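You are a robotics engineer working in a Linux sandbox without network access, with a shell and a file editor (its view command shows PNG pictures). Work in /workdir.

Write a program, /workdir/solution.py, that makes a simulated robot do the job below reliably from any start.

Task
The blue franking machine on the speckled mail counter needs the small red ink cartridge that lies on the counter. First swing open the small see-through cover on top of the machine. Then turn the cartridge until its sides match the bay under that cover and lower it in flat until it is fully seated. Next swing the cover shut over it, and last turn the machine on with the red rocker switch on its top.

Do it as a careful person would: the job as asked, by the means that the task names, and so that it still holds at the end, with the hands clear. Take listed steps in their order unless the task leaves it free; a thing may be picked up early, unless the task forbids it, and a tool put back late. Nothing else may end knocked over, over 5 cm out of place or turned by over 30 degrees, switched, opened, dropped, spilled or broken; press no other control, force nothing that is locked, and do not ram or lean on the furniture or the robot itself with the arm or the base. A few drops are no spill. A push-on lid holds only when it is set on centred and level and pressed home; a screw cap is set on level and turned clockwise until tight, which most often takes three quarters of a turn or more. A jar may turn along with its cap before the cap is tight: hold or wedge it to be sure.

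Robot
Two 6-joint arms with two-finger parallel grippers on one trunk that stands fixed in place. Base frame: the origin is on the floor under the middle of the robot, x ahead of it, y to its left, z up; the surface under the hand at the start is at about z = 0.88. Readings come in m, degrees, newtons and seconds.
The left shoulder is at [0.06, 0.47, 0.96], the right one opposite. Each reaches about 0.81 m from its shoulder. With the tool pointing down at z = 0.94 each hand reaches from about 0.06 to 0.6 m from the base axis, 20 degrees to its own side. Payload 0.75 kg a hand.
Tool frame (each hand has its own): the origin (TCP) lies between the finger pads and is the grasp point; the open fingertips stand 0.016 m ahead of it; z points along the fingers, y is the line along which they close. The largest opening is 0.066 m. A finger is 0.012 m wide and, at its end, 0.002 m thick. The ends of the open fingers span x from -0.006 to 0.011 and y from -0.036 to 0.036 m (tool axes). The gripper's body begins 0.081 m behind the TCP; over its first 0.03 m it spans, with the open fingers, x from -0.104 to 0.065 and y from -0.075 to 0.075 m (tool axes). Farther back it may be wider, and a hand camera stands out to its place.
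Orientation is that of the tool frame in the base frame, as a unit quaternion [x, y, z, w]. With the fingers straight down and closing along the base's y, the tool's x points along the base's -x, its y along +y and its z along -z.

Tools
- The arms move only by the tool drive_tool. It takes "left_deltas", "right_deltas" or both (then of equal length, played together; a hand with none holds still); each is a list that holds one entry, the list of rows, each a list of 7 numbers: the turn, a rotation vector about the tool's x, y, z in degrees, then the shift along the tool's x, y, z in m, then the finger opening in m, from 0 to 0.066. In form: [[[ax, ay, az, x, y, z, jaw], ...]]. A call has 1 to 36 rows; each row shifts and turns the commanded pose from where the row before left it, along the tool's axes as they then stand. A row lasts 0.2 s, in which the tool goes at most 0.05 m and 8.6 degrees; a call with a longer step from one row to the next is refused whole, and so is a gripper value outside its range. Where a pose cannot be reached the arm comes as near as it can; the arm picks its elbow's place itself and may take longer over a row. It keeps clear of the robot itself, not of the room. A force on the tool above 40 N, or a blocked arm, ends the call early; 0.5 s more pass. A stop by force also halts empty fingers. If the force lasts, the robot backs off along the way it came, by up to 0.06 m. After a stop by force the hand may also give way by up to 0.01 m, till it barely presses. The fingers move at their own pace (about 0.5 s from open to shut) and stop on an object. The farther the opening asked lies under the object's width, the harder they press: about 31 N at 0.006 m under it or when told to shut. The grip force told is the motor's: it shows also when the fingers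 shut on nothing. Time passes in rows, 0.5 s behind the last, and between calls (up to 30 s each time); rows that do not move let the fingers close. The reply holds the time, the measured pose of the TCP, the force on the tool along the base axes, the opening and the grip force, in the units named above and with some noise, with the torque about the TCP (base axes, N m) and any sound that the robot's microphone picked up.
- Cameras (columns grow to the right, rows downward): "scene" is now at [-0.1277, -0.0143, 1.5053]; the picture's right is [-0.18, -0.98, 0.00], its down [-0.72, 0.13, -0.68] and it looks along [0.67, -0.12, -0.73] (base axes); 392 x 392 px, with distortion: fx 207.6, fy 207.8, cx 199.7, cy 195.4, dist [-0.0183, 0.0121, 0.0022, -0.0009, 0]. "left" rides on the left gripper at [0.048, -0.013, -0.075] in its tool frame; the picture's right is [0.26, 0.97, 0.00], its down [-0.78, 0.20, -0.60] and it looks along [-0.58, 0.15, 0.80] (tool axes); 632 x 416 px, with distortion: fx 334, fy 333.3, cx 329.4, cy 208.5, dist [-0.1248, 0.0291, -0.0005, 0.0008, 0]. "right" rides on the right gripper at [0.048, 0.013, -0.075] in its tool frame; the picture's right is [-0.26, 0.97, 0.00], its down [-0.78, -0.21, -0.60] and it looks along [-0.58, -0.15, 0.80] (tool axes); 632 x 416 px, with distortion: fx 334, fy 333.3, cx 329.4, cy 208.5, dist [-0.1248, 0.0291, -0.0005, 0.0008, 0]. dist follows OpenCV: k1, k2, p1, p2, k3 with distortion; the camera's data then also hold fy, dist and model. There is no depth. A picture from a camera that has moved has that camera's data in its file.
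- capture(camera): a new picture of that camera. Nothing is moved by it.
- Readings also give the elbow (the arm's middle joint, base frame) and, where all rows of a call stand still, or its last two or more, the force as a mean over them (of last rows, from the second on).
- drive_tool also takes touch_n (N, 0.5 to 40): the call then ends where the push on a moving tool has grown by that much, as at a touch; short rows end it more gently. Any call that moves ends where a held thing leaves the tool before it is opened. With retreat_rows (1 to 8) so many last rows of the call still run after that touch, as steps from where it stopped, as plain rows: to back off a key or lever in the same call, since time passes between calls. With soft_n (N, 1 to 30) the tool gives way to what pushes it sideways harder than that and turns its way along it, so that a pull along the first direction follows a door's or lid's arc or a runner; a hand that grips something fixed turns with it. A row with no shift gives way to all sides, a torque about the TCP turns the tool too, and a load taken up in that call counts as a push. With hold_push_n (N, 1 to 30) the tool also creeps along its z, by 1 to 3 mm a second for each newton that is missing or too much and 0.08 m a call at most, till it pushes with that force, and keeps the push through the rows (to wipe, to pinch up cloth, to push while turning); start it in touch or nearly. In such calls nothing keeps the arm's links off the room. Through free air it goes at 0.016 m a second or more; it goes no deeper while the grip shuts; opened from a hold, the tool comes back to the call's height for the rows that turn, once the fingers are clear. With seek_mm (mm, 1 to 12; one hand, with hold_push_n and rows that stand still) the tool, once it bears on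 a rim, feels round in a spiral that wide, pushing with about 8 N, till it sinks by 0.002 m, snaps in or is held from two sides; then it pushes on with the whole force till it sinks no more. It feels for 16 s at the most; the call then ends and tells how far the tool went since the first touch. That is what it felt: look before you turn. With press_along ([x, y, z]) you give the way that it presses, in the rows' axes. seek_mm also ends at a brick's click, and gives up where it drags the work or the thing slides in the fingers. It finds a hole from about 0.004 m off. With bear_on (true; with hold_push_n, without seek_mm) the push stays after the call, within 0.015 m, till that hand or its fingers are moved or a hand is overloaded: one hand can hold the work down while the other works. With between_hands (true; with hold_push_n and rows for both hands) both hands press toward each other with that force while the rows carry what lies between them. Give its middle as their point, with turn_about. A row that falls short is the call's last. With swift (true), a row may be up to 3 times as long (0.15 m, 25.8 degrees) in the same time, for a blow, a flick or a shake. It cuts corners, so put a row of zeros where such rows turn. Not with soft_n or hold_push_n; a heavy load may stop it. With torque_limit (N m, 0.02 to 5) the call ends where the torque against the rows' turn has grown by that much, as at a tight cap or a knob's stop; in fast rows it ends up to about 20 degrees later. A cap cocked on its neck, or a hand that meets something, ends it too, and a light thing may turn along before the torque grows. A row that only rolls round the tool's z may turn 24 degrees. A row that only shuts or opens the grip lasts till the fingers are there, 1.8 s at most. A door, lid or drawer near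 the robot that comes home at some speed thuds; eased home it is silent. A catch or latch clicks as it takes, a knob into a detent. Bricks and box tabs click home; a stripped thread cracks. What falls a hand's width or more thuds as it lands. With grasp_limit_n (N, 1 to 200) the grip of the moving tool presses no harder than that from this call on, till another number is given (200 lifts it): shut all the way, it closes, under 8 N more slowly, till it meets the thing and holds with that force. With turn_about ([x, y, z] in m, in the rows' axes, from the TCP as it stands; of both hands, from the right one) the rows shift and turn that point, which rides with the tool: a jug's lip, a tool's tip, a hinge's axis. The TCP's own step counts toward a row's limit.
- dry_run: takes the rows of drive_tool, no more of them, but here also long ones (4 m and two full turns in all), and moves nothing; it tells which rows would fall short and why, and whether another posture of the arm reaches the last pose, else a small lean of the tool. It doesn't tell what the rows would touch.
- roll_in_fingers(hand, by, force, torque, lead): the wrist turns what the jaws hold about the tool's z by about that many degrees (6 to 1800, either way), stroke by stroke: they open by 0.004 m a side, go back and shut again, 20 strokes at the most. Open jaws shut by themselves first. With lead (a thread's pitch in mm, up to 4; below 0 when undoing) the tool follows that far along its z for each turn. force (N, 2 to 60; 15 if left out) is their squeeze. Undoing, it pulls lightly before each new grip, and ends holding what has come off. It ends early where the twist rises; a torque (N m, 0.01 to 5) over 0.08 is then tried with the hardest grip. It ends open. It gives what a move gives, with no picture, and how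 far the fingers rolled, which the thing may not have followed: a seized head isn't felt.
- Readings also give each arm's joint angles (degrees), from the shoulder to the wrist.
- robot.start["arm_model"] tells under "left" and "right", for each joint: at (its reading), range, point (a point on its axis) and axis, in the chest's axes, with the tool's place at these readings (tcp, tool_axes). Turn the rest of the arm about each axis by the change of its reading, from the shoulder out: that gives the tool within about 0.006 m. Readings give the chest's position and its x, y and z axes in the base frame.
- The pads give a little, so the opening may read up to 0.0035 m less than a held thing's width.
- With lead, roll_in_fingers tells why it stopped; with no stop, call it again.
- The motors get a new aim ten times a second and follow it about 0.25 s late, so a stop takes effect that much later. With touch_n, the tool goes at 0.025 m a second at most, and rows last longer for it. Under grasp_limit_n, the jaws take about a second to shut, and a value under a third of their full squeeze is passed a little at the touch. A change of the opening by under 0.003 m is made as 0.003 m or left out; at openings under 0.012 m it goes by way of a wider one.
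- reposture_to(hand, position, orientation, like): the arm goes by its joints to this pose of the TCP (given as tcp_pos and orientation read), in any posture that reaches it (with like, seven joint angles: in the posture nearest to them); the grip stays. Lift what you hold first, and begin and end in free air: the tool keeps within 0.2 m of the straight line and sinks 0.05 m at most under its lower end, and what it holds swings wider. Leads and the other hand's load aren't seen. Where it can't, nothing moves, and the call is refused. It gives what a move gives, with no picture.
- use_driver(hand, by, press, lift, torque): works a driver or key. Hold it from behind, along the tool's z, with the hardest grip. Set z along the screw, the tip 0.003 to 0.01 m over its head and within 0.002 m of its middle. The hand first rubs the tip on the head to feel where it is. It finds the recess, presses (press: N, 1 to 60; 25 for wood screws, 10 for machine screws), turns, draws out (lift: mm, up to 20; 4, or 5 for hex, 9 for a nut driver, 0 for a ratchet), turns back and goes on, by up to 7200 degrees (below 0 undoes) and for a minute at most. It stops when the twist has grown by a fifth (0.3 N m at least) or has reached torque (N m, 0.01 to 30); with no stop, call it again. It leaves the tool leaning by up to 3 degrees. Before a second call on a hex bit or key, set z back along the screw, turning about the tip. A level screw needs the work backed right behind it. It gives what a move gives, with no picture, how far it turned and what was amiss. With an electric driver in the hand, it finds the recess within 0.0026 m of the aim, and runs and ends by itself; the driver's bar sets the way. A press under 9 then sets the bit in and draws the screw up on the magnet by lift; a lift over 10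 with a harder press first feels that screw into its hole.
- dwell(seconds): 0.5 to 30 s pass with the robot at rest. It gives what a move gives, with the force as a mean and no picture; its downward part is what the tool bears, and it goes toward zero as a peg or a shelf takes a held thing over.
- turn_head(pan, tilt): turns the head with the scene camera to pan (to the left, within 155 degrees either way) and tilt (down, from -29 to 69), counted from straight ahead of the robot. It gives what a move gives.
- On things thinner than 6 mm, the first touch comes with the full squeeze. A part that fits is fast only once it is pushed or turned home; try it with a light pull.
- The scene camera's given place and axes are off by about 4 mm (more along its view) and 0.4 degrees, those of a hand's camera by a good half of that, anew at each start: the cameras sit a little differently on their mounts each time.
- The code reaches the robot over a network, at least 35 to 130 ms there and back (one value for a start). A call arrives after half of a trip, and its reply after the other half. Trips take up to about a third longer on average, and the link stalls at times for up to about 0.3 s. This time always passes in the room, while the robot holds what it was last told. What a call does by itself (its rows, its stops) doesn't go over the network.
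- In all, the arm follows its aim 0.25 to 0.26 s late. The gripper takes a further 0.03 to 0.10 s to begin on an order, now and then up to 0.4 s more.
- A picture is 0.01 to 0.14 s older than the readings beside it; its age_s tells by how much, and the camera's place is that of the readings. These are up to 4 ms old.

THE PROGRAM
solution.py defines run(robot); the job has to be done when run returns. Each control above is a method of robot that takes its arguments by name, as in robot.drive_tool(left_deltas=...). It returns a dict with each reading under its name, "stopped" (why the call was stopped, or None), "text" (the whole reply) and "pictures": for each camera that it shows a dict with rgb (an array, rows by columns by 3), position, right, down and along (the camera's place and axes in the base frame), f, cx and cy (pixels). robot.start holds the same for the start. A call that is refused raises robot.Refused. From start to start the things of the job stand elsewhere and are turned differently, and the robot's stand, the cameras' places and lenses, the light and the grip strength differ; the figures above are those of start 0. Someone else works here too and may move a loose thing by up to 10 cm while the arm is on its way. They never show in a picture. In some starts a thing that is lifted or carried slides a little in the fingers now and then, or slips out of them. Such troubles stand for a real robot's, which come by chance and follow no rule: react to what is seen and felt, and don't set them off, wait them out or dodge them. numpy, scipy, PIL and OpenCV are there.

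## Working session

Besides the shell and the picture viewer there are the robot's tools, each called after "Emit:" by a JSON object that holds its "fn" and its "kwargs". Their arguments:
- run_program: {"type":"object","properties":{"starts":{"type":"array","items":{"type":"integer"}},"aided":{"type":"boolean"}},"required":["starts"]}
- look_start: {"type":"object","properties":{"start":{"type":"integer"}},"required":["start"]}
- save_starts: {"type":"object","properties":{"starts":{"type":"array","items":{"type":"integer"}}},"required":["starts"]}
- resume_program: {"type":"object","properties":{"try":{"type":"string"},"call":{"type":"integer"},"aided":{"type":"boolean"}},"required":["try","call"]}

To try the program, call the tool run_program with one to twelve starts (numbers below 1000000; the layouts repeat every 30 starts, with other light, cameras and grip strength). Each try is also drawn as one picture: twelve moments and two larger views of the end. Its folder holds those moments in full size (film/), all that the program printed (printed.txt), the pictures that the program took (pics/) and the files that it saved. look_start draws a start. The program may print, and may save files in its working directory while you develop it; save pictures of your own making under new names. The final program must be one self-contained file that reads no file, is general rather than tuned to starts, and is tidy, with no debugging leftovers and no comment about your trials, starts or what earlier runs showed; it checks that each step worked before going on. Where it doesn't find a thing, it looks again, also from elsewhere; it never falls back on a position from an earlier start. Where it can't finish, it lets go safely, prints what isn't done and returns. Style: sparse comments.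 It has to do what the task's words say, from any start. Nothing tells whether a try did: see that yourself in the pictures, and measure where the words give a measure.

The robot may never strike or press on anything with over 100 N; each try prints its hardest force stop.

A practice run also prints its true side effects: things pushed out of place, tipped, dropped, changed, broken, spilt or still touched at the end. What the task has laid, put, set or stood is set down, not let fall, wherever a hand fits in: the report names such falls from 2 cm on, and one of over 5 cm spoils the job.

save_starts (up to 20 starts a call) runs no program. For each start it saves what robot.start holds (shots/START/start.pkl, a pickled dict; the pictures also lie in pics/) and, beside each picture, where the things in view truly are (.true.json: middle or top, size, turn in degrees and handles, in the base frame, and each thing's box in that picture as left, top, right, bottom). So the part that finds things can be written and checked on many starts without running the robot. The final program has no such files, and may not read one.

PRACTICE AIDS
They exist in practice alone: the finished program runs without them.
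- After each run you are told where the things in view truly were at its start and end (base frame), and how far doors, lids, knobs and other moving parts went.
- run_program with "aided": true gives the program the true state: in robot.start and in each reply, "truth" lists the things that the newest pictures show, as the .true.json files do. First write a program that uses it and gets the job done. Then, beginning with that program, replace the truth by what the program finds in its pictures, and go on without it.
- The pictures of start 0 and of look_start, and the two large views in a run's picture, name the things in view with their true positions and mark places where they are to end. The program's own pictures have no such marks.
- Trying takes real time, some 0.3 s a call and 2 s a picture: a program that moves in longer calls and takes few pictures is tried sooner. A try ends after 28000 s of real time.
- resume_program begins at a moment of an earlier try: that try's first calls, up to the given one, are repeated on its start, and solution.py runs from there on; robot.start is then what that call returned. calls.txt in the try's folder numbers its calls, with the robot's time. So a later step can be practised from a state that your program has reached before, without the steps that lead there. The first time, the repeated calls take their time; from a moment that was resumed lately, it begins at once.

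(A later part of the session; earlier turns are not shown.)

```bash
cd /workdir && cat src/c_vision.py
```

```text
# ---------------------------------------------------------------- seeing

class View:
    """One picture with its camera."""

    def __init__(self, picture):
        self.rgb = cv2.GaussianBlur(np.asarray(picture['rgb'], np.float32), (0, 0), 0.7)
        axes = np.array([picture['right'], picture['down'], picture['along']], float).T
        self.pose = placed(picture['position'], Rotation.from_matrix(axes))
        self.focal = np.array([picture['f'], picture.get('fy', picture['f'])])
        self.centre = np.array([picture['cx'], picture['cy']])
        self.dist = np.array(picture.get('dist', np.zeros(5)), float)
        self.white = np.percentile(self.rgb[::3, ::3].min(2), 97)
        pale = self.rgb[::3, ::3][self.rgb[::3, ::3].min(2) > 0.6 * self.white]
        balanced = self.rgb * (pale.mean() / np.median(pale, 0) / self.white)
        self.red, self.green, self.blue = np.moveaxis(balanced.astype(np.float32), -1, 0).copy()

    def pixels(self, points):
        """Where points, given in the camera's axes, lie in the picture."""
        depth = np.maximum(points[..., Z], 1e-3)
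        x, y = points[..., X] / depth, points[..., Y] / depth
        k1, k2, p1, p2, k3 = self.dist
        r = x * x + y * y
        radial = 1 + r * (k1 + r * (k2 + r * k3))
        return np.stack([x * radial + 2 * p1 * x * y + p2 * (r + 2 * x * x),
                         y * radial + 2 * p2 * x * y + p1 * (r + 2 * y * y)], -1) * self.focal + self.centre

    def read(self, image, points):
        return sample(image, self.pixels(points))

    def rays(self, pixels):
        """Lines of sight through pixels, in the camera's axes."""
        flat = (np.reshape(pixels, (-1, 1, 2)) - self.centre) / self.focal
        return unit(np.insert(cv2.undistortPoints(flat, np.eye(3), self.dist)[:, 0], 2, 1, 1))

    def whiteness(self):
        colours = self.red, self.green, self.blue
        return 2 * np.min(colours, 0) - np.max(colours, 0)

    def redness(self):
        return np.clip((self.red - np.maximum(self.green, self.blue)) / (self.red + self.green + 0.15) / 0.3, 0, 1)


def sample(image, pixels):
    """Interpolated values, NaN outside the picture."""
    return ndimage.map_coordinates(image, [pixels[..., 1], pixels[..., 0]], order=1, cval=np.nan)


def blobs(mask, least):
    """Centres and areas of a mask's patches, the largest first."""
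    _, _, stats, centres = cv2.connectedComponentsWithStats(mask.astype(np.uint8))
    areas = stats[1:, cv2.CC_STAT_AREA]
    return [(centres[i + 1], areas[i]) for i in np.argsort(-areas) if areas[i] >= least]


def edge(start, end, outward, count, margin=0.15):
    """Rows of point, outward direction and direction along, for points on a straight edge."""
    start, end = np.asarray(start, float), np.asarray(end, float)
    points = start + (end - start) * np.linspace(margin, 1 - margin, count)[:, None]
    return np.stack(np.broadcast_arrays(points, outward, unit(end - start)), 1)


def rectangle(pose, length, width, spacing=0.004):
    corners = apply(pose, [(length, width, 0), (-length, width, 0), (-length, -width, 0), (length, -width, 0)])
    sides = []
    for start, end in zip(corners, np.roll(corners, -1, 0)):
        size = np.linalg.norm(end - start)
        outward = np.cross(unit(end - start), pose[:3, Z])
        sides.append(edge(start, end, outward, int(np.clip(size / spacing, 2, 10)), min(0.003 / size, 0.3)))
    return np.vstack(sides)


def edge_pixels(view, pose, edges):
    """Places of edge points in the picture, and the outward normals there."""
    here, outside, onward = (view.pixels(apply(pose, edges[:, 0] + 1e-4 * step)) for step in (0, edges[:, 1], edges[:, 2]))
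    normal = unit((onward - here)[:, ::-1] * [1, -1] + 1e-12)
    return here, normal * np.sign(np.sum(normal * (outside - here), 1) + 1e-12)[:, None]


def find_edges(view, pose, image, edges, least, width, reach, plain):
    """Steepest fall of the image outward across each edge point, within reach pixels; from a plain face, the first."""
    here, normal = edge_pixels(view, pose, edges)
    steps = np.arange(-reach - 1.5, reach + 1.6, 0.5)
    across = here[:, None] + normal[:, None] * steps[:, None]
    along = (normal[:, ::-1] * [1, -1])[:, None]
    profile = np.mean([sample(image, across + k * along) for k in np.arange(-width, width + 0.1, 1.5)], 0)
    fall = np.nan_to_num(profile[:, :-4] - profile[:, 4:])
    merit = fall * (1 - 0.3 * (steps[2:-2] / reach) ** 2)
    if plain:
        merit[:, 6:] -= np.maximum.accumulate(np.abs(fall), 1)[:, :-6]
    best = np.argmax(merit[:, 1:-1], 1) + 1
    before, peak, after = (fall[np.arange(len(best)), best + k] for k in (-1, 0, 1))
    offset = steps[best + 2] + 0.25 * np.clip((after - before) / np.maximum(2 * peak - before - after, 1e-9), -2, 2)
    return here + normal * offset[:, None], normal, (peak > least) & np.isfinite(profile).all(1)


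class Fit:
    """Pose of a thing in the camera's axes, fitted to its edges and held to a prior.

    outline(pose) lists the visible edges as (image, edges, least fall, half width, pixel error).
    """

    def __init__(self, view, outline, pose, prior, spread, reaches, plain=False):
        information = inv(spread)
        motion = between(prior, pose)
        probes = np.vstack([np.zeros(6), np.diag([1e-2] * 3 + [1e-5] * 3)])
        for reach in reaches:
            parts = outline(prior @ twist(motion))
            found = [find_edges(view, prior @ twist(motion), *part[:4], reach, plain) for part in parts]
            target, normal, seen = (np.concatenate(column) for column in zip(*found))
            points = np.vstack([part[1][:, 0] for part in parts])
            error = np.concatenate([np.broadcast_to(part[4], len(part[1])) for part in parts])
            for _ in range(4):
                misses = np.sum((view.pixels(apply(prior @ twist(motion + probes), points)) - target) * normal, -1)
                slope = (misses[1:] - misses[0]) / probes.sum(1)[1:, None]
                weight = seen / error ** 2 / (1 + (misses[0] / (0.3 * reach * error)) ** 2)
                self.spread = inv(information + (slope * weight) @ slope.T)
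                motion = motion - self.spread @ (information @ motion + (slope * weight) @ misses[0])
        self.pose = prior @ twist(motion)
        self.matches = int(np.sum(seen & (np.abs(misses[0]) < 1.2 * error)))
        self.share = self.matches / len(points)
        self.surprise = motion @ information @ motion


def find_machine(view):
    """The machine's pose from the scene camera, or None."""
    total = view.red + view.green + view.blue + 0.15
    blue = np.clip((view.blue - view.red) / total / 0.15, 0, 1)
    pale = np.clip(view.green, 0, 0.8) * (1 - blue)
    warm = np.clip((view.red - view.blue) / total / 0.2, 0, 1)
    body = np.vstack([grid([-0.042, 0.062], np.linspace(-0.055, 0.155, 8), [-0.005]),
                      grid([-0.02, 0.01, 0.04], [-0.055, 0.155], [-0.005]),
                      grid([-0.134], np.linspace(-0.055, 0.12, 8), [-0.05])])
    keys = np.vstack([apply(pose, grid([0], np.linspace(-0.6, 0.6, 1 + int(width / 0.008)) * width, [0]))
                      for pose, _, width in FRONT_KEYS[:3] + [DISPLAY]] + [[key[0][:3, 3] for key in KEYPAD]])
    accents = np.vstack([apply(FRONT_KEYS[3][0], grid([0], [-0.01, 0, 0.01], [0])), ROCKER + [0, 0, 0.005]])

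    def score(poses):
        seen = inv(view.pose) @ poses
        return sum(np.nan_to_num(view.read(image, apply(seen, points))).mean(-1)
                   for image, points in ((blue, body), (pale, keys), (warm, accents))) / 3

    best, best_score = None, 0.55
    patches = cv2.morphologyEx((blue > 0.8).astype(np.uint8), cv2.MORPH_CLOSE, np.ones((5, 5)))
    for centre, _ in blobs(patches, 100)[:6]:
        ray = view.pose[:3, :3] @ view.rays(centre)[0]
        middle = view.pose[:3, 3] + ray * (BAY_FLOOR_Z - 0.03 - view.pose[Z, 3]) / min(ray[Z], -1e-3)
        pose = shift(middle[X] + 0.04, middle[Y] - 0.04, BAY_FLOOR_Z)
        for step, turn in ((0.008, 5), (0.002, 1.2), (0.0007, 0.4)):
            tries = grid(np.arange(-6, 7) * step, np.arange(-6, 7) * step, np.arange(-4, 5) * turn)
            poses = pose @ shift(tries[:, 0], tries[:, 1], 0) @ spin(Z, tries[:, 2])
            scores = score(poses)
            pose = poses[np.argmax(scores)]
        if scores.max() > best_score:
            best, best_score = pose, scores.max()
    return best


KEY_EDGES = np.vstack([rectangle(*key) for key in KEYPAD + FRONT_KEYS])
DISPLAY_EDGES = rectangle(*DISPLAY)


def fit_machine(view, prior, spread, search):
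    """The machine in a hand camera, looked for up to search degrees from the prior."""
    def outline(pose):
        sight = unit(inv(pose)[:3, 3] - KEY_EDGES[:, 0])
        flank_shows = np.sum(sight * KEY_EDGES[:, 1], 1) > 0.1
        return [(view.red, KEY_EDGES, 0.07, 1.5, np.where(flank_shows, 2.5, 0.8)), (view.red, DISPLAY_EDGES, 0.07, 1.5, 0.8)]

    image = np.log(cv2.GaussianBlur(view.red, (0, 0), 1.0) + 0.12)
    edges = np.vstack([KEY_EDGES, DISPLAY_EDGES])[::3]
    angles = np.arange(-search, search + 0.1, 0.75)
    turns = twist(grid(angles, angles, [0], [0], [0], [0]))
    starts = []
    for roll, depth in itertools.product(np.arange(-(search // 4), search // 4 + 1) * 3.5, (-0.012, 0, 0.012)):
        poses = turns @ shift(0, 0, depth) @ spin(Z, roll) @ prior
        inside, outside = (view.read(image, apply(poses, edges[:, 0] + k * edges[:, 1])) for k in (-0.002, 0.002))
        scores = np.nan_to_num(np.clip(inside - outside, -0.6, 0.6)).sum(1)
        starts.append((scores.max(), poses[np.argmax(scores)]))
    starts.sort(key=lambda start: -start[0])
    fits = [Fit(view, outline, pose, prior, spread, (7, 5, 3, 2, 2)) for _, pose in starts[:4]]
    return max(fits, key=lambda fit: fit.matches - 0.3 * fit.surprise)


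def fit_fingers(view, side):
    """The hand camera's true mount from the open fingertips, or None."""
    edges = []
    for sign, corners in zip((side, -side), FINGER_OUTLINES):
        corners = np.insert(corners, 1, sign * OPEN / 2, 1)
        edges += [edge(a, b, np.cross([0, 1, 0], unit(b - a)), 10) for a, b in zip(corners, corners[1:])]
    edges = np.vstack(edges)
    prior = inv(camera_mount(side))
    dark = -np.log(view.red + view.green + view.blue + 0.4)
    normal = edge_pixels(view, prior, edges)[1]
    poses = prior @ shift(grid(*[np.arange(-0.007, 0.0071, 0.001)] * 3))
    places = view.pixels(apply(poses, edges[:, 0]))
    contrast = np.clip(sample(dark, places - 3 * normal) - sample(dark, places + 3 * normal), -0.4, 0.4)
    fit = Fit(view, lambda _: [(-view.green, edges, 0.03, 3, 1.0)], poses[np.argmax(contrast.sum(1))],
              prior, np.diag([1e-4] * 3 + [0.003 ** 2] * 3), (4, 3, 2))
    return inv(fit.pose) if fit.share > 0.75 else None


def search_cartridge(view, poses, turn=8, slide=0.006):
    """The pose, grown from the given ones, whose red sides and white top best explain the picture."""
    random = np.random.default_rng(0)
    middle = poses[:, :3, 3].mean(0)
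    spots = grid(*[np.linspace(-1, 1, 44)] * 2) + random.uniform(-0.02, 0.02, (44 * 44, 2))
    pixels = view.pixels(middle) + spots * view.focal * 0.06 / max(middle[Z], 0.06)
    pale = view.whiteness()
    rough = ndimage.maximum_filter(pale, 5) - ndimage.minimum_filter(pale, 5)
    red, bright, rough, light = (sample(image, pixels) for image in (view.redness(), pale, rough, view.red + view.blue))
    useful = light > 0.3
    if useful.sum() < 50:
        return poses[0]
    as_side = (2 * red - 1)[useful]
    as_top = np.where(bright > 0.25, np.clip(0.5 - 6 * rough / np.maximum(bright, 0.1), -0.5, 0.25), -1)[useful]
    rays = view.rays(pixels[useful]).astype(np.float32)

    def score(batch):
        back = inv(batch).astype(np.float32)
        pace = 1 / (back[:, :3, :3] @ rays.T + 1e-9)
        centre, half = -back[:, :3, 3:] * pace, np.abs(pace) * np.float32(CARTRIDGE / 2)[:, None]
        entry = (centre - half).max(1)
        hit = entry < (centre + half).min(1)
        top = hit & (entry == centre[:, Z] - half[:, Z]) & (pace[:, Z] < 0)
        return (hit & ~top) @ as_side + top @ as_top

    for scale in 0.7 ** np.arange(7):
        scores = np.concatenate([score(poses[first:first + 300]) for first in range(0, len(poses), 300)])
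        best = poses[np.argsort(-scores)[:3 + int(37 * scale)]]
        jolts = random.normal(size=(500, 6)) * np.repeat([turn, slide], 3) * scale
        poses = np.concatenate([best, best[np.arange(500) % len(best)] @ twist(jolts)])
    return best[0]


def fit_cartridge(view, starts, prior, spread, sunk=False):
    """The cartridge's pose from its outline, the best from several starts; sunk in the bay, only its top shows."""
    red, white = view.red - view.green, view.whiteness()
    normals = np.vstack([np.eye(3), -np.eye(3)])

    def outline(pose):
        shows = np.sum(unit(inv(pose)[:3, 3] - normals * CARTRIDGE / 2) * normals, 1) > np.where(sunk, 1, 0.06)
        shows[Z] |= sunk
        sides, top = [np.empty((0, 3, 3))], [np.empty((0, 3, 3))]
        for face, beyond in itertools.permutations(range(6), 2):
            along = np.cross(normals[face], normals[beyond])
            if shows[face] and along.any() and (not shows[beyond] or beyond == Z):
                corner = (normals[face] + normals[beyond]) * CARTRIDGE / 2 - [0, 0, CAP * (Z in (face, beyond))]
                ends = corner - along * CARTRIDGE / 2, corner + along * CARTRIDGE / 2
                (top if face == Z else sides).append(edge(*ends, normals[beyond], 10))
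        return [(red, np.vstack(sides), 0.05, 1.5, 0.8), (white, np.vstack(top), 0.04, 4.5, 1.0)]

    fits = [Fit(view, outline, pose, prior, spread, (8, 6, 4, 3, 2), plain=True) for pose in starts]
    return max(fits, key=lambda fit: fit.matches - 0.5 * fit.surprise)


def haze(view, machine, points):
    """How grey the blue casing looks at these points; the cover greys it."""
    red, blue = (view.read(image, apply(machine, points)) for image in (view.red, view.blue))
    return np.where(blue > 0.12, (red + 0.03) / (blue + 0.03), np.nan)


def bay_is_bare(view, machine):
    rim = grid([-0.025, 0.025], np.linspace(-0.02, 0.02, 9), [RIM - 0.001])
    wall = grid([-0.027], np.linspace(-0.02, 0.02, 9), [0.008, 0.014])
    return np.nanmedian(haze(view, machine, rim)) - np.nanmedian(haze(view, machine, wall)) < 0.1


def cover_angle(view, machine):
    """The angle of a cover that is nearly shut, from its front edge; None if that isn't seen."""
    angles = np.arange(-3, 9, 0.25)
    lip = grid([-0.0605], np.linspace(-0.024, 0.024, 25), [-0.0015])
    above, below = (haze(view, machine @ shift(HINGE) @ spin(Y, angles + step), lip) for step in (1.2, -1.2))
    steps = np.nan_to_num(np.clip(above - below, -0.3, 0.3)).mean(1)
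    return angles[np.argmax(steps)] if steps.max() > 0.04 else None
```

```bash
cd /workdir && cat src/d_arm.py src/e_room.py
```

```text
# ---------------------------------------------------------------- moving

def slopes(function, at, steps):
    """Jacobian of a pose-valued function, as twists in the pose's own axes."""
    return (between(function(at), function(at + np.diag(steps))) / np.asarray(steps)[:, None]).T


def strain(q):
    """Cost of a run of postures: infinite beyond the limits, rising near full stretch."""
    room = np.minimum(q - JOINT_LOW, JOINT_HIGH - q).min(-1)
    bend = q[..., 2] - ELBOW_CRANK
    fine = (room > 6) & (bend > 12) & (q[..., 4] > 14)
    cost = np.maximum(30 - bend, 0) / 8 + np.maximum(25 - q[..., 4], 0) / 10 + np.maximum(14 - room, 0) / 8
    jumps = np.abs(np.diff(q, axis=-2, prepend=q[..., :1, :])).max(-1) > 90
    return np.where(fine & ~jumps, cost, np.inf).max(-1)


class Arm:
    """One arm, steered by its true pose: the readings plus errors that the hand camera has shown."""

    def __init__(self, robot, name):
        self.robot, self.name, self.side = robot, name, SIDE[name]
        self.mount, self.mount_known = camera_mount(self.side), False
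        self.error = np.zeros(9)
        self.doubt = np.diag([1.5, 0.7, 0.7, 3, 3, 3, 0.01, 0.01, 0.01]) ** 2
        # how far each joint rests from its command after turning forward, and backward
        self.lag = np.array([[-0.2, 0.15, -0.15, -0.3, -0.2, -0.4], [0.2, 2.25, 0.85, 0.3, 0.4, 0.4]])
        self.jaw = OPEN
        self.command = None
        self.clicks = 0
        self.take(robot.start)
        self.home = self.q.copy()
        self.calibrate(View(robot.start['pictures'][name]))

    def take(self, reply):
        joints = np.delete(np.array(reply[f'{self.name}_joint angles'], float), 2)
        read = placed(reply[f'{self.name}_tcp_pos'], Rotation.from_quat(reply[f'{self.name}_orientation']))
        scale = np.array([0.15] * 3 + [0.0002] * 3)
        slope = slopes(lambda q: forward(self.side, q), joints, [0.01] * 6) / scale[:, None]
        miss = between(forward(self.side, joints), read) / scale
        self.q = joints + np.linalg.solve(slope.T @ slope + np.eye(6) / 0.1 ** 2, slope.T @ miss)
        self.width = reply[f'{self.name}_width']
        self.reply = reply
        self.clicks += 'click' in reply['text']

    def calibrate(self, view):
        if not self.mount_known and self.width > OPEN - 0.001:
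            mount = fit_fingers(view, self.side)
            if mount is not None:
                self.mount, self.mount_known = mount, True

    def pose(self, q=None, error=None):
        error = self.error if error is None else error
        return shift(error[..., 6:]) @ forward(self.side, (self.q if q is None else q) + error[..., :6])

    def joints_for(self, poses):
        return inverse(self.side, shift(-self.error[6:]) @ poses) - self.error[:6]

    def capture(self):
        view = View(self.robot.capture(camera=self.name)['pictures'][self.name])
        self.calibrate(view)
        return view

    def camera(self, error=None):
        return self.pose(error=error) @ self.mount

    def expect(self, thing, slack):
        """Where the hand camera should see a thing, how surely, and how that bears on the arm's errors."""
        slope = slopes(lambda error: inv(self.camera(error)) @ thing, self.error, [0.01] * 6 + [1e-5] * 3)
        spread = slope @ self.doubt @ slope.T + np.diag(np.square(slack) + np.square([0.2] * 3 + [0.0005] * 3))
        return inv(self.camera()) @ thing, spread, slope

    def learn(self, fit, thing, slack):
        """Corrects the arm's errors by a fit of a thing whose pose is known up to slack; gives the thing's pose."""
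        prior, spread, slope = self.expect(thing, slack)
        gain = self.doubt @ slope.T @ inv(spread)
        self.error = self.error + gain @ between(prior, fit.pose)
        self.doubt = self.doubt - gain @ (spread - fit.spread) @ gain.T
        return self.camera() @ fit.pose

    def anchor(self):
        """Makes the commanded pose known, by commanding the place where the arm rests."""
        self.command = self.q - self.lag.mean(0)
        pose = forward(self.side, self.command)
        with contextlib.suppress(self.robot.Refused):
            self.take(self.robot.reposture_to(hand=self.name, position=pose[:3, 3].tolist(),
                                              orientation=Rotation.from_matrix(pose[:3, :3]).as_quat().tolist(),
                                              like=np.insert(self.command, 2, 0).tolist()))

    def send(self, commands):
        """Plays one row for each commanded posture."""
        poses = forward(self.side, np.vstack([self.command, commands]))
        rows = [[*map(float, row), self.jaw] for row in between(poses[:-1], poses[1:])]
        self.command = None
        for first in range(0, len(rows), 36):
            try:
                self.take(self.robot.drive_tool(**{f'{self.name}_deltas': [rows[first:first + 36]]}))
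            except self.robot.Refused as refusal:
                raise Trouble(f'the {self.name} arm refused a move: {refusal}') from None
            if self.reply['stopped']:
                raise Trouble(f'the {self.name} arm stopped: {self.reply["stopped"]}')
        self.command = commands[-1]

    def grip(self, opening):
        if self.command is None:
            self.anchor()
        self.jaw = float(opening)
        self.send(np.tile(self.command, (3, 1)))

    def follow(self, postures, step=0.02, free=True):
        """Runs through postures, leading each joint by its friction. In free air the friction is learnt too."""
        if self.command is None:
            self.anchor()
        if not np.isfinite(postures).all():
            raise Trouble(f'a place is out of the {self.name} arm\'s reach')
        start = self.q
        path = self.paced(np.vstack([start, postures]), step)
        lag = start - self.command
        commands = []
        for turn, q in zip(np.diff(np.vstack([start, path]), axis=0), path):
            wanted = lag - 8 * turn
            lag = np.clip(wanted, *self.lag)
            commands.append(q - lag)
        self.send(self.paced(np.vstack([self.command, commands]), 0.04, each=True))
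        travel = np.abs(self.q - start)
        noise = np.minimum(travel / 40, 1) * [0.4, 0.4, 0.4, 1.2, 1.2, 1.2] + 0.03
        self.doubt = self.doubt + np.diag([*noise, *[0.0002] * 3]) ** 2
        if free:
            change = np.where(wanted != lag, self.q - self.command - lag, 0)
            side = np.array([wanted < lag, wanted > lag])
            self.lag = self.lag + np.clip(change, -0.7, 0.7) * np.where(side, 0.8, 0.5 * (travel > 3))
            self.lag[1] = np.maximum(self.lag[1], self.lag[0] + 0.1)

    def paced(self, corners, step, each=False):
        """Postures along a polyline, one a row, slowing toward its end; with each, no corner is skipped."""
        fine = np.linspace(corners[:-1], corners[1:], 9, axis=1)
        poses = forward(self.side, fine)
        moves = between(poses[:, :-1].reshape(-1, 4, 4), poses[:, 1:].reshape(-1, 4, 4))
        rows = np.maximum(np.linalg.norm(moves[:, 3:], axis=1) / step, np.linalg.norm(moves[:, :3], axis=1) / min(7, 350 * step))
        if each:
            counts = np.ceil(8 * rows.reshape(-1, 8).max(1) + 1e-9).astype(int)
            return np.vstack([np.linspace(a, b, n + 1)[1:] for a, b, n in zip(corners, corners[1:], counts)])
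        along = np.r_[0, np.cumsum(rows + 1e-9)]
        marks = np.linspace(0, along[-1], int(along[-1]) + 2)
        if len(marks) > 2:
            marks = np.r_[marks[:-1], marks[-2] + (marks[-1] - marks[-2]) * np.array([0.55, 0.85, 1])]
        track = np.vstack([corners[0], fine[:, 1:].reshape(-1, 6)])
        return np.stack([np.interp(marks[1:], along, joint) for joint in track.T], 1)

    def trace(self, poses, step=0.008, free=True):
        """Moves the tool in straight lines through poses."""
        poses = np.concatenate([[self.pose()], np.reshape(poses, (-1, 4, 4))])
        line = [a @ twist(np.linspace(0, 1, 5)[1:, None] * between(a, b)) for a, b in zip(poses, poses[1:])]
        self.follow(self.joints_for(np.concatenate(line)), step, free)

    def miss(self, pose):
        """Distance and angle by which the tool is off a pose."""
        off = between(self.pose(), pose)
        return np.linalg.norm(off[3:]), np.linalg.norm(off[:3])

    def settle(self, pose, within=0.001, free=True):
        for _ in range(4):
            distance, angle = self.miss(pose)
            if distance < within and angle < 800 * within:
                return
            self.trace(pose, free=free)
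        if self.miss(pose)[0] > within + 0.004:
            raise Trouble(f'the {self.name} hand is held up')

    def push(self, rest, point, force):
        """Leans with a point of the tool, from the posture rest, with about this upward force."""
        levers = (apply(self.pose(rest + 0.01 * np.eye(6)), [point]) - apply(self.pose(rest), [point]))[:, 0, Z] / 0.01
        self.follow([rest + force * levers * np.degrees(1) ** 2 / STIFFNESS], 0.005, free=False)

# ---------------------------------------------------------------- keeping clear

def block(x, y, z, frame=np.eye(4)):
    """A box from its spans: its pose and half sizes."""
    low, high = np.array([x, y, z], float).T
    return frame @ shift((low + high) / 2), (high - low) / 2


MACHINE_BLOCKS = [
    block((-0.052, 0.075), (-0.068, 0.168), (-0.14, -0.005)),
    block((-0.034, 0.04), (0.05, 0.137), (-0.14, 0.003)),
    block((-0.027, 0.027), (-0.031, 0.031), (-0.14, RIM)),
    block((-0.02, 0.06), (-0.068, 0.13), (-0.05, 0), shift(-0.1124, 0, -0.024) @ SLOPE),
    block((-0.136, -0.05), (-0.068, 0.13), (-0.14, -0.035)),
    block((-0.171, -0.045), (-0.25, 0.43), (-0.14, -0.089)),
    block((-0.057, -0.043), (-0.25, 0.43), (-0.14, -0.078))]
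SHUT_COVER_BLOCK = block((-0.035, 0.028), (-0.033, 0.033), (RIM, 0.041))
OPEN_COVER_BLOCK = block((0.024, 0.04), (-0.033, 0.033), (RIM, 0.1))
COUNTER_EDGE = -0.32
COUNTER_BLOCKS = [block((COUNTER_EDGE, 0.3), (-1, 0.69), (-1, -0.139)), block((-0.3, 0.3), (-1, -0.42), (-1, 0.095))]
STAND_BLOCK = block((-0.5, 0.18), (-0.7, 0.7), (0, 0.833))

# (x, z, thickness) round a finger
FINGER = np.array([(-0.002, 0.016, 0.002), (0.009, 0.016, 0.002), (-0.007, -0.01, 0.011), (0.018, -0.01, 0.011),
                   (-0.012, -0.028, 0.018), (-0.018, -0.045, 0.024), (0.03, -0.045, 0.024), (-0.022, -0.06, 0.028)])
BODY = np.vstack([grid([-0.035, 0.035], [-0.075, -0.038, 0, 0.038, 0.075], [-0.081, -0.111]),
                  grid([0.05, 0.067], [-0.03, 0, 0.03], [-0.066, -0.1]),
                  *(grid([x], [-0.023, 0, 0.023], [z]) for x, z in
                    ((-0.058, -0.085), (-0.081, -0.089), (-0.104, -0.093), (-0.112, -0.12))),
                  grid([-0.04, 0.04], [-0.04, 0.04], [-0.15, -0.2, -0.24])])
CORNERS = grid(*[[-0.5, 0, 0.5]] * 3) * CARTRIDGE


def hand_points(opening, held=None):
    """Points on the hand's skin, and on the cartridge if it is held at this pose."""
    x, z, thickness = FINGER.T
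    fingers = [np.stack([x, sign * (opening / 2 + out * thickness), z], 1) for sign in (1, -1) for out in (0, 1)]
    return np.vstack([*fingers, BODY] + ([] if held is None else [apply(held, CORNERS)]))


class Room:
    """What the arms have to keep clear of."""

    def __init__(self, machine):
        self.machine = self.counter = machine
        self.cover_open = False

    def distance(self, points, extra=()):
        cover = OPEN_COVER_BLOCK if self.cover_open else SHUT_COVER_BLOCK
        blocks = ([(self.machine @ pose, half) for pose, half in MACHINE_BLOCKS + [cover]]
                  + [(self.counter @ pose, half) for pose, half in COUNTER_BLOCKS] + [STAND_BLOCK, *extra])
        nearest = np.inf
        for pose, half in blocks:
            beyond = np.abs(apply(inv(pose), points.reshape(-1, 3))) - half
            nearest = np.minimum(nearest, np.linalg.norm(np.maximum(beyond, 0), axis=1) + np.minimum(beyond.max(1), 0))
        return nearest.reshape(points.shape[:-1])

    def first_hit(self, camera, ray, radius=0.017):
        """Where a ball that flies along a camera's ray meets something, or None."""
        points = apply(camera, np.arange(0.05, 1.5, 0.003)[:, None] * ray)
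        touching = self.distance(points) < radius
        return points[np.argmax(touching)] if touching.any() else None

    def cost(self, arm, runs, points, gap=0.006):
        """Cost of runs of tool poses: infinite out of reach or nearer to anything than gap."""
        cost = strain(arm.joints_for(runs))
        reached = np.flatnonzero(np.isfinite(cost))
        for first in range(0, len(reached), 500):
            some = reached[first:first + 500]
            nearest = self.distance(apply(runs[some], points)).min((1, 2))
            cost[some] += np.where(nearest < gap, np.inf, np.maximum(0.022 - nearest, 0) / 0.006)
        return cost

    def route(self, arm, goal, points, extra):
        """Postures that lead to the goal over everything, raised at the shoulder as far as needed."""
        for rises in sorted(itertools.product((0, 6, 12, 20, 30, 45), repeat=2), key=sum):
            corners = np.array([arm.q, arm.q, goal, goal])
            corners[1:3, 1] -= rises
            path = np.concatenate([np.linspace(a, b, n) for a, b, n in zip(corners, corners[1:], (6, 30, 6))])
            poses = arm.pose(path)
            gaps = self.distance(apply(poses, points), extra).min(1)
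            way = np.r_[0, np.cumsum(np.linalg.norm(np.diff(poses[:, :3, 3], axis=0), axis=1))]
            needed = np.minimum(gaps[0] + 0.25 * way, gaps[-1] + 0.25 * (way[-1] - way)) - 0.004
            if (gaps > np.minimum(needed, 0.04)).all() and (path > JOINT_LOW).all():
                return corners[1:]
        raise Trouble(f'there is no free way for the {arm.name} arm')
```

```bash
cd /workdir && cat src/f_job.py
```

```text
# ---------------------------------------------------------------- the job

# how far the machine may be from where it was last seen: on arriving, and while working at it
ARRIVING, WORKING = np.array([0, 0, 3, 0.015, 0.015, 0]), np.array([0, 0, 0.7, 0.002, 0.002, 0])
# tool poses in the cartridge's frame: across any two faces, and the shallow ones that go with it into the bay
ANY_GRIPS = np.concatenate([RESTING[k] @ spin(Z, turn) @ spin(Y, np.arange(0, 360, 10)) @ shift(-0.004, 0, -0.015)
                            for k, turn in itertools.product((0, 2), (0, 90, 180, 270)) if (k, turn % 180) != (2, 90)])
BAY_PITCHES = np.arange(45, 76, 2.5)
BAY_GRIPS = shift(-0.003, 0, CARTRIDGE[Z] / 2 - 0.011) @ leaning(BAY_PITCHES) @ shift(-LOWER_TIP)
BEFORE_BAY, OVER_BAY, IN_BAY = shift(-0.065, 0, 0.07), shift(0, 0, 0.059), shift(0, 0, 0.032)
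SEATED = shift(0, 0, CARTRIDGE[Z] / 2)


def backed_off(poses):
    return shift(0, 0, 0.015) @ poses @ shift(0.012, 0, -0.045)


def span(grips):
    """The cartridge's width between the fingers."""
    return np.abs(grips[..., :3, Y]) @ CARTRIDGE


def same_way_round(cartridge, like):
    """The cartridge looks the same after half a turn: the one of both poses that is nearer to like."""
    return min(cartridge @ spin(Z, [0, 180]), key=lambda pose: np.linalg.norm(between(like, pose)[:3]))


def on_arc(angle, radius):
    return shift(HINGE) @ spin(Y, angle) @ shift(-np.asarray(radius, float), 0, 0) @ spin(Y, -np.asarray(angle))


class Job:
    def __init__(self, robot):
        self.robot = robot
        self.arms = [Arm(robot, name) for name in SIDE]
        self.busy = self.room = None
        self.cartridge = self.held = None
        self.luck = np.random.default_rng(0)
        self.setbacks = 0
        self.maybe_in_bay = False

    # ------------------------------------------------------------ getting about

    def cheapest(self, costs, what):
        """Index of the lowest cost; after setbacks the choice varies."""
        if not np.isfinite(costs).any():
            raise Trouble(f'{what} is out of reach')
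        costs = costs + self.luck.uniform(0, min(0.3 * self.setbacks, 1), np.shape(costs))
        return np.unravel_index(np.argmin(costs), np.shape(costs))

    def travel(self, arm, goal):
        """Takes an arm to a pose or a posture by a free way, with the other arm parked."""
        if self.busy not in (None, arm):
            self.park()
        self.busy = arm
        q = arm.joints_for(goal) if goal.ndim == 2 else goal
        if not np.isfinite(q).all():
            raise Trouble(f'a place is out of the {arm.name} arm\'s reach')
        lying = [(self.cartridge, CARTRIDGE / 2)] if self.cartridge is not None else []
        arm.follow(self.room.route(arm, q, hand_points(arm.width, self.held), lying), 0.035)
        if arm.miss(arm.pose(q))[0] > 0.025:
            arm.command = None
            raise Trouble(f'the {arm.name} arm did not get through')

    def park(self):
        if self.busy:
            self.travel(self.busy, self.busy.home)
        self.busy = None

    def stance(self, places, tips, pitches, what):
        """Picks an arm and brings it to the machine; gives it with tool poses that take the tips through the places."""
        options = grid(pitches, [8, 14, 20, 28, 35], [0, 12, 24])

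        def weigh(arm):
            runs = places @ leaning(options[:, :1], arm.side * options[:, 1:2]) @ spin(Z, arm.side * options[:, 2:]) @ shift(-tips)
            return runs, self.room.cost(arm, self.room.machine @ runs, BODY) + options @ [0.04, 0.02, 0.03]

        arm = self.arms[self.cheapest([weigh(arm)[1].min() + 0.5 * (arm is not self.busy) for arm in self.arms], what)[0]]
        self.visit_machine(arm)
        runs, costs = weigh(arm)
        return arm, runs[self.cheapest(costs, what)]

    def recover(self):
        """Gets the hand clear after a setback; a cartridge that it still holds is set down."""
        self.setbacks += 1
        arm = self.busy
        if arm is None:
            return
        with contextlib.suppress(Trouble):
            if self.held is None or arm.width < 0.02:
                self.held = None
                if arm.width > 0.02:
                    arm.grip(OPEN)
                arm.trace(shift(0, 0, 0.02) @ arm.pose() @ shift(0, 0, -0.03), free=False)
            else:
                arm.follow([arm.q - [0, 4, 0, 0, 0, 0]], 0.008, free=False)
                places, to_go = self.resting_places()
                costs = self.grip_costs(arm, places @ inv(self.held), arm.width) + to_go
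                self.set_down(arm, places[self.cheapest(costs, 'the counter')])

    # ------------------------------------------------------------ finding things

    def scene_views(self):
        """Pictures from the head: as it stands, then with the arms parked and from other angles."""
        yield View(self.robot.capture(camera='scene')['pictures']['scene'])
        self.park()
        for pan, tilt in ((0, 48), (25, 52), (-25, 52), (0, 62), (0, 38)):
            self.robot.turn_head(pan=pan, tilt=tilt)
            yield View(self.robot.capture(camera='scene')['pictures']['scene'])

    def locate_machine(self):
        for view in self.scene_views():
            machine = find_machine(view)
            if machine is not None:
                self.room = self.room or Room(machine)
                self.room.machine = machine
                return
        raise Trouble('the franking machine is not in sight')

    def sight_machine(self, arm, slack=WORKING):
        """Looks at the machine with the hand; gives the picture and the machine's pose in it, or None."""
        view = arm.capture()
        prior, spread, _ = arm.expect(self.room.machine, slack)
        fit = fit_machine(view, prior, spread, 9 if slack is ARRIVING else 3)
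        if fit.matches < (100 if slack is ARRIVING else 70):
            return None
        self.room.machine = laid_flat(arm.learn(fit, self.room.machine, slack))[0]
        return view, fit.pose

    def visit_machine(self, arm):
        """Brings the open hand to where it sees the whole top of the machine."""
        for _ in range(3):
            spots = grid([-0.085, -0.11, -0.14], [0.02, 0.06, 0.1], [0.1], [62, 72], [8 * arm.side, 20 * arm.side])
            places = shift(spots[:, :3]) @ leaning(spots[:, 3], spots[:, 4])
            costs = self.room.cost(arm, self.room.machine @ places[:, None], BODY) + np.abs(spots - spots[0]) @ [10, 8, 0, 0.03, 0.02]
            if arm.jaw != OPEN:
                arm.grip(OPEN)
            self.travel(arm, self.room.machine @ places[self.cheapest(costs, 'the machine')])
            sight = self.sight_machine(arm, ARRIVING)
            if sight:
                return sight
            self.setbacks += 1
            self.park()
            self.locate_machine()
        raise Trouble('the hand camera does not find the machine')

    def align(self, arm, place):
        """Brings the tool near a place in the machine's frame, by sight; gives the last sight."""
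        self.travel(arm, self.room.machine @ place)
        for _ in range(3):
            sight = self.sight_machine(arm)
            if not sight:
                raise Trouble('the machine is not where it was')
            if arm.miss(self.room.machine @ place)[0] < 0.004:
                break
            arm.trace(self.room.machine @ place)
        return sight

    def red_patches(self, view, camera):
        """Places on the counter or the machine where a picture shows red of about the cartridge's size."""
        places = []
        for pixel, area in blobs(view.redness() > 0.6, 4):
            place = self.room.first_hit(camera, view.rays(pixel)[0])
            if place is not None:
                local = apply(inv(self.room.machine), [place])[0]
                size = area * (np.linalg.norm(place - camera[:3, 3]) / view.focal[0]) ** 2
                control = min(np.linalg.norm(local - spot) for spot in (ROCKER, FRONT_KEYS[3][0][:3, 3])) < 0.035
                if (2.5e-4 if control else 1e-4) < size < 3.5e-3 and -0.38 < local[Y] < 0.66 and place[Z] > COUNTER_Z:
                    places.append(place + 0.015 * unit((place - camera[:3, 3]) * [1, 1, 0]))
        return places

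    def see_cartridge(self, arm, view, starts):
        """Looks for the cartridge round these poses, and keeps its pose if it is there."""
        rough = search_cartridge(view, inv(arm.camera()) @ starts)
        fit = fit_cartridge(view, [rough], rough, np.diag([8] * 3 + [0.008] * 3) ** 2)
        if fit.share < 0.5:
            return False
        pose = arm.camera() @ fit.pose
        flat, axis = laid_flat(pose)
        flat[Z, 3] = COUNTER_Z + CARTRIDGE[axis] / 2
        slack = np.r_[30 * np.eye(3)[axis], 0.03 * (1 - np.eye(3)[axis])]
        prior, spread, _ = arm.expect(flat, slack)
        off = between(prior, fit.pose)
        if off @ inv(spread + 4 * fit.spread) @ off < 25:
            pose = laid_flat(arm.learn(fit_cartridge(view, [fit.pose, prior], prior, spread), flat, slack))[0]
        self.cartridge = pose if self.cartridge is None else same_way_round(pose, self.cartridge)
        return True

    def survey(self, arm, place):
        """Looks aslant with the hand at a place; True if the cartridge is there or near it."""
        options = grid([-25, -10, 0, 65], np.arange(0, 360, 15), [1, 1.4])
        poses = shift(place) @ leaning(options[:, 0], options[:, 1]) @ shift(options[:, 2:] * [0.05, 0, -0.09])
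        costs = self.room.cost(arm, poses[:, None], hand_points(OPEN), 0.035)
        costs += np.nan_to_num(np.abs(arm.joints_for(poses) - arm.q).max(1)) / 150 + options[:, 2] + np.abs(options[:, 0] + 10) / 60
        if arm.jaw != OPEN:
            arm.grip(OPEN)
        self.travel(arm, poses[self.cheapest(costs, 'the cartridge')])
        view = arm.capture()
        turns = grid(np.arange(0, 180, 15), *[[-0.012, 0, 0.012]] * 2)
        starts = (shift(turns[:, 1], turns[:, 2], 0) @ spin(Z, turns[:, 0]))[:, None] @ RESTING
        return any(self.see_cartridge(arm, view, shift(patch) @ starts.reshape(-1, 4, 4))
                   for patch in self.red_patches(view, arm.camera())[:3])

    def look_again(self, arm):
        """Has this arm see the cartridge for itself."""
        if not self.survey(arm, self.cartridge[:3, 3]):
            raise Trouble('the cartridge is not where it was')

    def locate_cartridge(self):
        """Finds the cartridge with the head and then with a hand; gives the arm that has seen it."""
        def places():
            if self.cartridge is not None:
                yield self.cartridge[:3, 3]
            for view in self.scene_views():
                yield from self.red_patches(view, view.pose)[:2]

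        for place in places():
            reach = [np.linalg.norm(place - shoulder(arm.side)) - 0.1 * (arm is self.loader) for arm in self.arms]
            arm = self.arms[np.argmin(reach)]
            if self.survey(arm, place):
                return arm
            self.cartridge = None
        raise Trouble('the ink cartridge is not in sight')

    # ------------------------------------------------------------ handling the cartridge

    def bay_costs(self, arm):
        runs = self.room.machine @ np.array([BEFORE_BAY, OVER_BAY, IN_BAY]) @ BAY_GRIPS[:, None]
        return self.room.cost(arm, runs, BODY, 0.004) + np.maximum(50 - BAY_PITCHES, (BAY_PITCHES - 50) / 4) / 6

    @property
    def loader(self):
        """The arm that reaches the bay best."""
        return min(self.arms, key=lambda arm: self.bay_costs(arm).min())

    def grip_costs(self, arm, poses, width):
        runs = np.stack([backed_off(poses), poses, shift(0, 0, 0.03) @ poses], -3).reshape(-1, 3, 4, 4)
        return self.room.cost(arm, runs, hand_points(width + 0.016)).reshape(poses.shape[:-2])

    def loading_grips(self, cartridges):
        """Grips that serve for the bay, and what each costs on each cartridge beyond the least possible."""
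        arm = self.loader
        grips, at_bay = np.concatenate([BAY_GRIPS, spin(Z, 180) @ BAY_GRIPS]), np.tile(self.bay_costs(arm), 2)
        poses = cartridges[:, None] @ grips
        costs = self.grip_costs(arm, poses, CARTRIDGE[Y]) + 0.3 * (1 - unit(poses[..., :2, Z])[..., X])
        return grips, np.where(cartridges[:, Z, Z, None] > 0.9, costs + at_bay - at_bay.min(), np.inf)

    def resting_places(self):
        """Poses on the counter's free front strip, and how far each leaves the cartridge from being loaded."""
        def strip(turn, faces):
            spots = grid([0.06, 0.085], np.linspace(-0.2, 0.2, 9), np.arange(0, 360, turn))
            front = apply(self.room.counter, [[COUNTER_EDGE, 0, 0]])[0, X]
            places = ((shift(front + spots[:, 0], spots[:, 1], 0) @ spin(Z, spots[:, 2]))[:, None] @ faces).reshape(-1, 4, 4)
            places[:, Z, 3] = COUNTER_Z + np.abs(places[:, Z, :3]) @ CARTRIDGE / 2
            return places

        ready, others = strip(15, RESTING[:1]), strip(45, RESTING[[0, 2, 4]])[::2]
        costs = self.loading_grips(ready)[1].min(1)
        best = np.argsort(costs)[:120]
        detours = 30 - 20 * others[:, Z, Z] + 20 * np.abs(others[:, Y, 3] + 0.05 * self.loader.side)
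        return np.concatenate([ready[best], others]), np.concatenate([costs[best], detours])

    def pick(self, arm, grip):
        width = span(grip)
        self.travel(arm, backed_off(self.cartridge @ grip))
        for _ in range(4):
            if not self.see_cartridge(arm, arm.capture(), shift(grid(*[[-0.012, 0, 0.012]] * 2, [0])) @ self.cartridge):
                raise Trouble('the cartridge is not where it was')
            if not np.isfinite(self.grip_costs(arm, self.cartridge @ grip, width - 0.008)):
                raise Trouble('the cartridge can no longer be taken this way')
            distance, angle = arm.miss(backed_off(self.cartridge @ grip))
            if distance < 0.006 and angle < 4:
                break
            arm.trace(backed_off(self.cartridge @ grip))
        arm.jaw = min(width + 0.016, OPEN)
        arm.trace(self.cartridge @ grip, free=False)
        arm.settle(self.cartridge @ grip, 0.0012, free=False)
        arm.grip(0)
        if not width - 0.005 < arm.width < width + 0.002:
            raise Trouble('the fingers did not close on the cartridge as planned')
        self.held, self.cartridge = inv(grip), None
        arm.trace(shift(0, 0, 0.03) @ arm.pose())

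    def check_hold(self, arm, view):
        """Measures how the cartridge sits in the fingers; False if the picture does not tell."""
        if arm.width < 0.02:
            raise Trouble('the cartridge has slipped out')
        prior, across = inv(arm.mount) @ self.held, np.abs(self.held[Y, :3]).round()
        spread = np.diag(np.r_[1.5 + 9 * across, 0.006 - 0.005 * across]) ** 2
        fit = fit_cartridge(view, [prior, search_cartridge(view, prior[None], 5, 0.004)], prior, spread)
        if fit.share > 0.6:
            self.held = arm.mount @ fit.pose
        return fit.share > 0.6

    def set_down(self, arm, place):
        self.travel(arm, shift(0, 0, 0.03) @ place @ inv(self.held))
        self.check_hold(arm, arm.capture())
        arm.settle(shift(0, 0, 0.02) @ place @ inv(self.held), 0.002)
        for depth in (0.004, 0.01, 0.018, 0.026):
            pose = shift(0, 0, -depth) @ place @ inv(self.held)
            arm.trace(pose, 0.005, free=False)
            if arm.pose()[Z, 3] > pose[Z, 3] + 0.003:
                break
        arm.trace(arm.pose(), free=False)
        self.cartridge, self.held = arm.pose() @ self.held, None
        arm.grip(min(arm.width + 0.018, OPEN))
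        arm.trace(backed_off(arm.pose()))

    def restage(self, seen_by):
        """Lays the cartridge where the loading arm can take it the way the bay needs."""
        places, to_go = self.resting_places()
        costs = np.full((2, len(ANY_GRIPS), len(places)), np.inf)
        for (side, arm), (index, grip) in itertools.product(enumerate(self.arms), enumerate(ANY_GRIPS)):
            taking = self.grip_costs(arm, self.cartridge @ grip, span(grip)) + (arm is not seen_by)
            if np.isfinite(taking):
                costs[side, index] = taking + self.grip_costs(arm, places @ grip, span(grip)) + to_go
        side, index, place = self.cheapest(costs, 'the cartridge')
        if self.arms[side] is not seen_by:
            self.look_again(self.arms[side])
        self.pick(self.arms[side], ANY_GRIPS[index])
        self.set_down(self.arms[side], places[place])

    def insert(self, arm):
        self.held = same_way_round(self.held, inv(BAY_GRIPS[4]))
        self.maybe_in_bay = True
        view, _ = self.align(arm, BEFORE_BAY @ inv(self.held))
        if not self.check_hold(arm, view):
            raise Trouble('the cartridge in the fingers can not be made out')
        arm.trace(self.room.machine @ np.array([BEFORE_BAY, OVER_BAY]) @ inv(self.held))
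        arm.settle(self.room.machine @ OVER_BAY @ inv(self.held))
        self.sight_machine(arm)
        self.check_hold(arm, arm.capture())
        arm.settle(self.room.machine @ OVER_BAY @ inv(self.held))
        tip = apply(inv(self.held), [LOWER_TIP, UPPER_TIP])[:, Z].min()
        bottom = self.room.machine @ shift(0, 0, max(RIM + 0.001 - tip, CARTRIDGE[Z] / 2)) @ inv(self.held)
        arm.trace(bottom, 0.004, free=False)
        if arm.miss(bottom)[0] > 0.005:
            raise Trouble('the cartridge catches on the bay')
        self.held = None
        arm.grip(0.06)
        arm.trace(shift(-0.03, 0, 0.025) @ arm.pose())

    def look_into_bay(self):
        """The cartridge's pose in the machine's frame if it is in the bay label up, else None."""
        arm, (place,) = self.stance(shift(-0.045, 0, [0.065]), np.zeros(3), [60, 65, 70], 'the bay')
        view, machine = self.align(arm, place)
        prior = machine @ SEATED
        starts = prior @ shift(grid([-0.003, 0.003], [0], [0, 0.008, 0.016]))
        fit = fit_cartridge(view, starts, prior, np.diag([8, 8, 5, 0.004, 0.004, 0.01]) ** 2, sunk=True)
        return inv(machine) @ fit.pose if fit.share > 0.7 else None

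    def seat(self):
        """Whether the cartridge lies flat on the bay's floor, after a nudge if it has stuck on the way."""
        for _ in range(3):
            cartridge = self.look_into_bay()
            if cartridge is None:
                return False
            top = apply(cartridge, grid([-0.01, 0, 0.01], [-0.013, 0, 0.013], [CARTRIDGE[Z] / 2]))
            highest = top[np.argmax(top[:, Z])]
            if highest[Z] < CARTRIDGE[Z] + 0.0035:
                return True
            places = shift(highest[X], highest[Y], [highest[Z] + 0.02, CARTRIDGE[Z] - 0.002])
            arm, run = self.stance(places, LOWER_TIP, np.arange(40, 71, 5), 'the bay')
            arm.grip(0)
            self.travel(arm, self.room.machine @ run[0])
            arm.settle(self.room.machine @ run[0])
            arm.trace(self.room.machine @ run[[1, 0]], 0.004, free=False)
        return False

    # ------------------------------------------------------------ the steps

    def open_cover(self):
        angles = np.linspace(20, 101, 10)
        places = np.array([shift(-0.055, 0, 0.03), shift(-0.0295, 0, 0.029), *on_arc(angles, 0.054 - 8e-5 * angles), shift(-0.03, 0, 0.09)])
        arm, run = self.stance(places, UPPER_TIP, [70, 75, 80], 'the cover')
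        self.align(arm, run[0])
        arm.grip(0)
        arm.trace(self.room.machine @ run[1], 0.005, free=False)
        arm.trace(self.room.machine @ shift(0, 0, 0.008) @ run[1], 0.004, free=False)
        rest = arm.q
        for force in (10, 15, 20, 26, 32):
            arm.push(rest, UPPER_TIP, force)
            if arm.pose()[Z, 3] > (self.room.machine @ run[1])[Z, 3] + 0.016:
                break
        else:
            raise Trouble('the cover does not give way')
        height = (inv(self.room.machine) @ arm.pose())[Z, 3]
        arm.trace(self.room.machine @ run[2:-1][run[2:-1, Z, 3] > min(height, run[6, Z, 3])], 0.006, free=False)
        self.room.cover_open = True
        arm.trace(self.room.machine @ run[-1])
        if not bay_is_bare(*self.visit_machine(arm)):
            self.room.cover_open = False
            raise Trouble('the cover is still over the bay')

    def load_cartridge(self):
        if self.maybe_in_bay and self.cartridge is None and self.seat():
            return
        for _ in range(6):
            arm = self.locate_cartridge()
            if self.loading_grips(self.cartridge[None])[1].min() < 2.5:
                if arm is not self.loader:
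                    arm = self.loader
                    self.look_again(arm)
                grips, costs = self.loading_grips(self.cartridge[None])
                self.pick(arm, grips[self.cheapest(costs[0], 'the cartridge')])
                self.insert(arm)
                if not self.seat():
                    raise Trouble('the cartridge is not seated')
                return
            self.restage(arm)
        raise Trouble('the cartridge can not be taken the way the bay needs')

    def press(self, arm, forces, done):
        """Presses down with the closed fingertips, ever harder, till done says so."""
        rest = arm.q
        for force in forces:
            arm.push(rest, LOWER_TIP, -force)
            if done():
                break

    def shut_cover(self):
        dragging = [on_arc(60, 0.085), on_arc(100, 0.075), *on_arc(np.linspace(100, 14, 11), 0.058)]
        places = np.array([*dragging, *shift(-0.027, 0, [0.06, 0.042])])
        tips = np.array([FINGER_BELLY] * len(dragging) + [LOWER_TIP] * 2)
        arm, run = self.stance(places, tips, np.arange(45, 76, 5), 'the cover')
        self.align(arm, shift(-0.03, 0, 0.02) @ run[-2])
        arm.grip(0)
        arm.trace(self.room.machine @ run[:2], 0.012)
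        arm.settle(self.room.machine @ run[1], 0.0015)
        arm.trace(self.room.machine @ run[2:-2], 0.005, free=False)
        self.room.cover_open = False
        arm.trace(self.room.machine @ run[-2])
        arm.settle(self.room.machine @ run[-2])
        clicks = arm.clicks
        arm.trace(self.room.machine @ run[-1], 0.004, free=False)
        self.press(arm, (8, 13, 18, 24, 30), lambda: arm.clicks > clicks)
        arm.trace(self.room.machine @ run[-2])
        angle = cover_angle(*self.visit_machine(arm))
        if angle is None or angle > 2:
            self.room.cover_open = angle is None
            raise Trouble('the cover has not caught')

    def switch_on(self):
        places = shift(ROCKER + [[-0.025, 0, 0.035], [0.008, 0, 0.018], [0.008, 0, 0.005]])
        arm, run = self.stance(places, LOWER_TIP, np.arange(40, 66, 2.5), 'the switch')
        self.align(arm, run[0])
        arm.grip(0)
        arm.trace(self.room.machine @ run[1])
        arm.settle(self.room.machine @ run[1])
        self.sight_machine(arm)
        arm.settle(self.room.machine @ run[1])
        clicks = arm.clicks
        arm.trace(self.room.machine @ run[2], 0.004, free=False)
        self.press(arm, (5, 9, 14, 20), lambda: arm.clicks > clicks)
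        arm.trace(self.room.machine @ run[0])
        self.visit_machine(arm)


def run(robot):
    job = Job(robot)
    steps = [('find the machine', job.locate_machine, 1), ('open the cover', job.open_cover, 3),
             ('seat the cartridge', job.load_cartridge, 8), ('shut the cover', job.shut_cover, 3),
             ('switch the machine on', job.switch_on, 3)]
    for number, (_, step, attempts) in enumerate(steps):
        for _ in range(attempts):
            try:
                step()
                break
            except Trouble as trouble:
                reason = trouble
                job.recover()
        else:
            print(f'Not done: {", ".join(name for name, _, _ in steps[number:])} ({reason}).')
            break
    with contextlib.suppress(Trouble):
        job.park()
```

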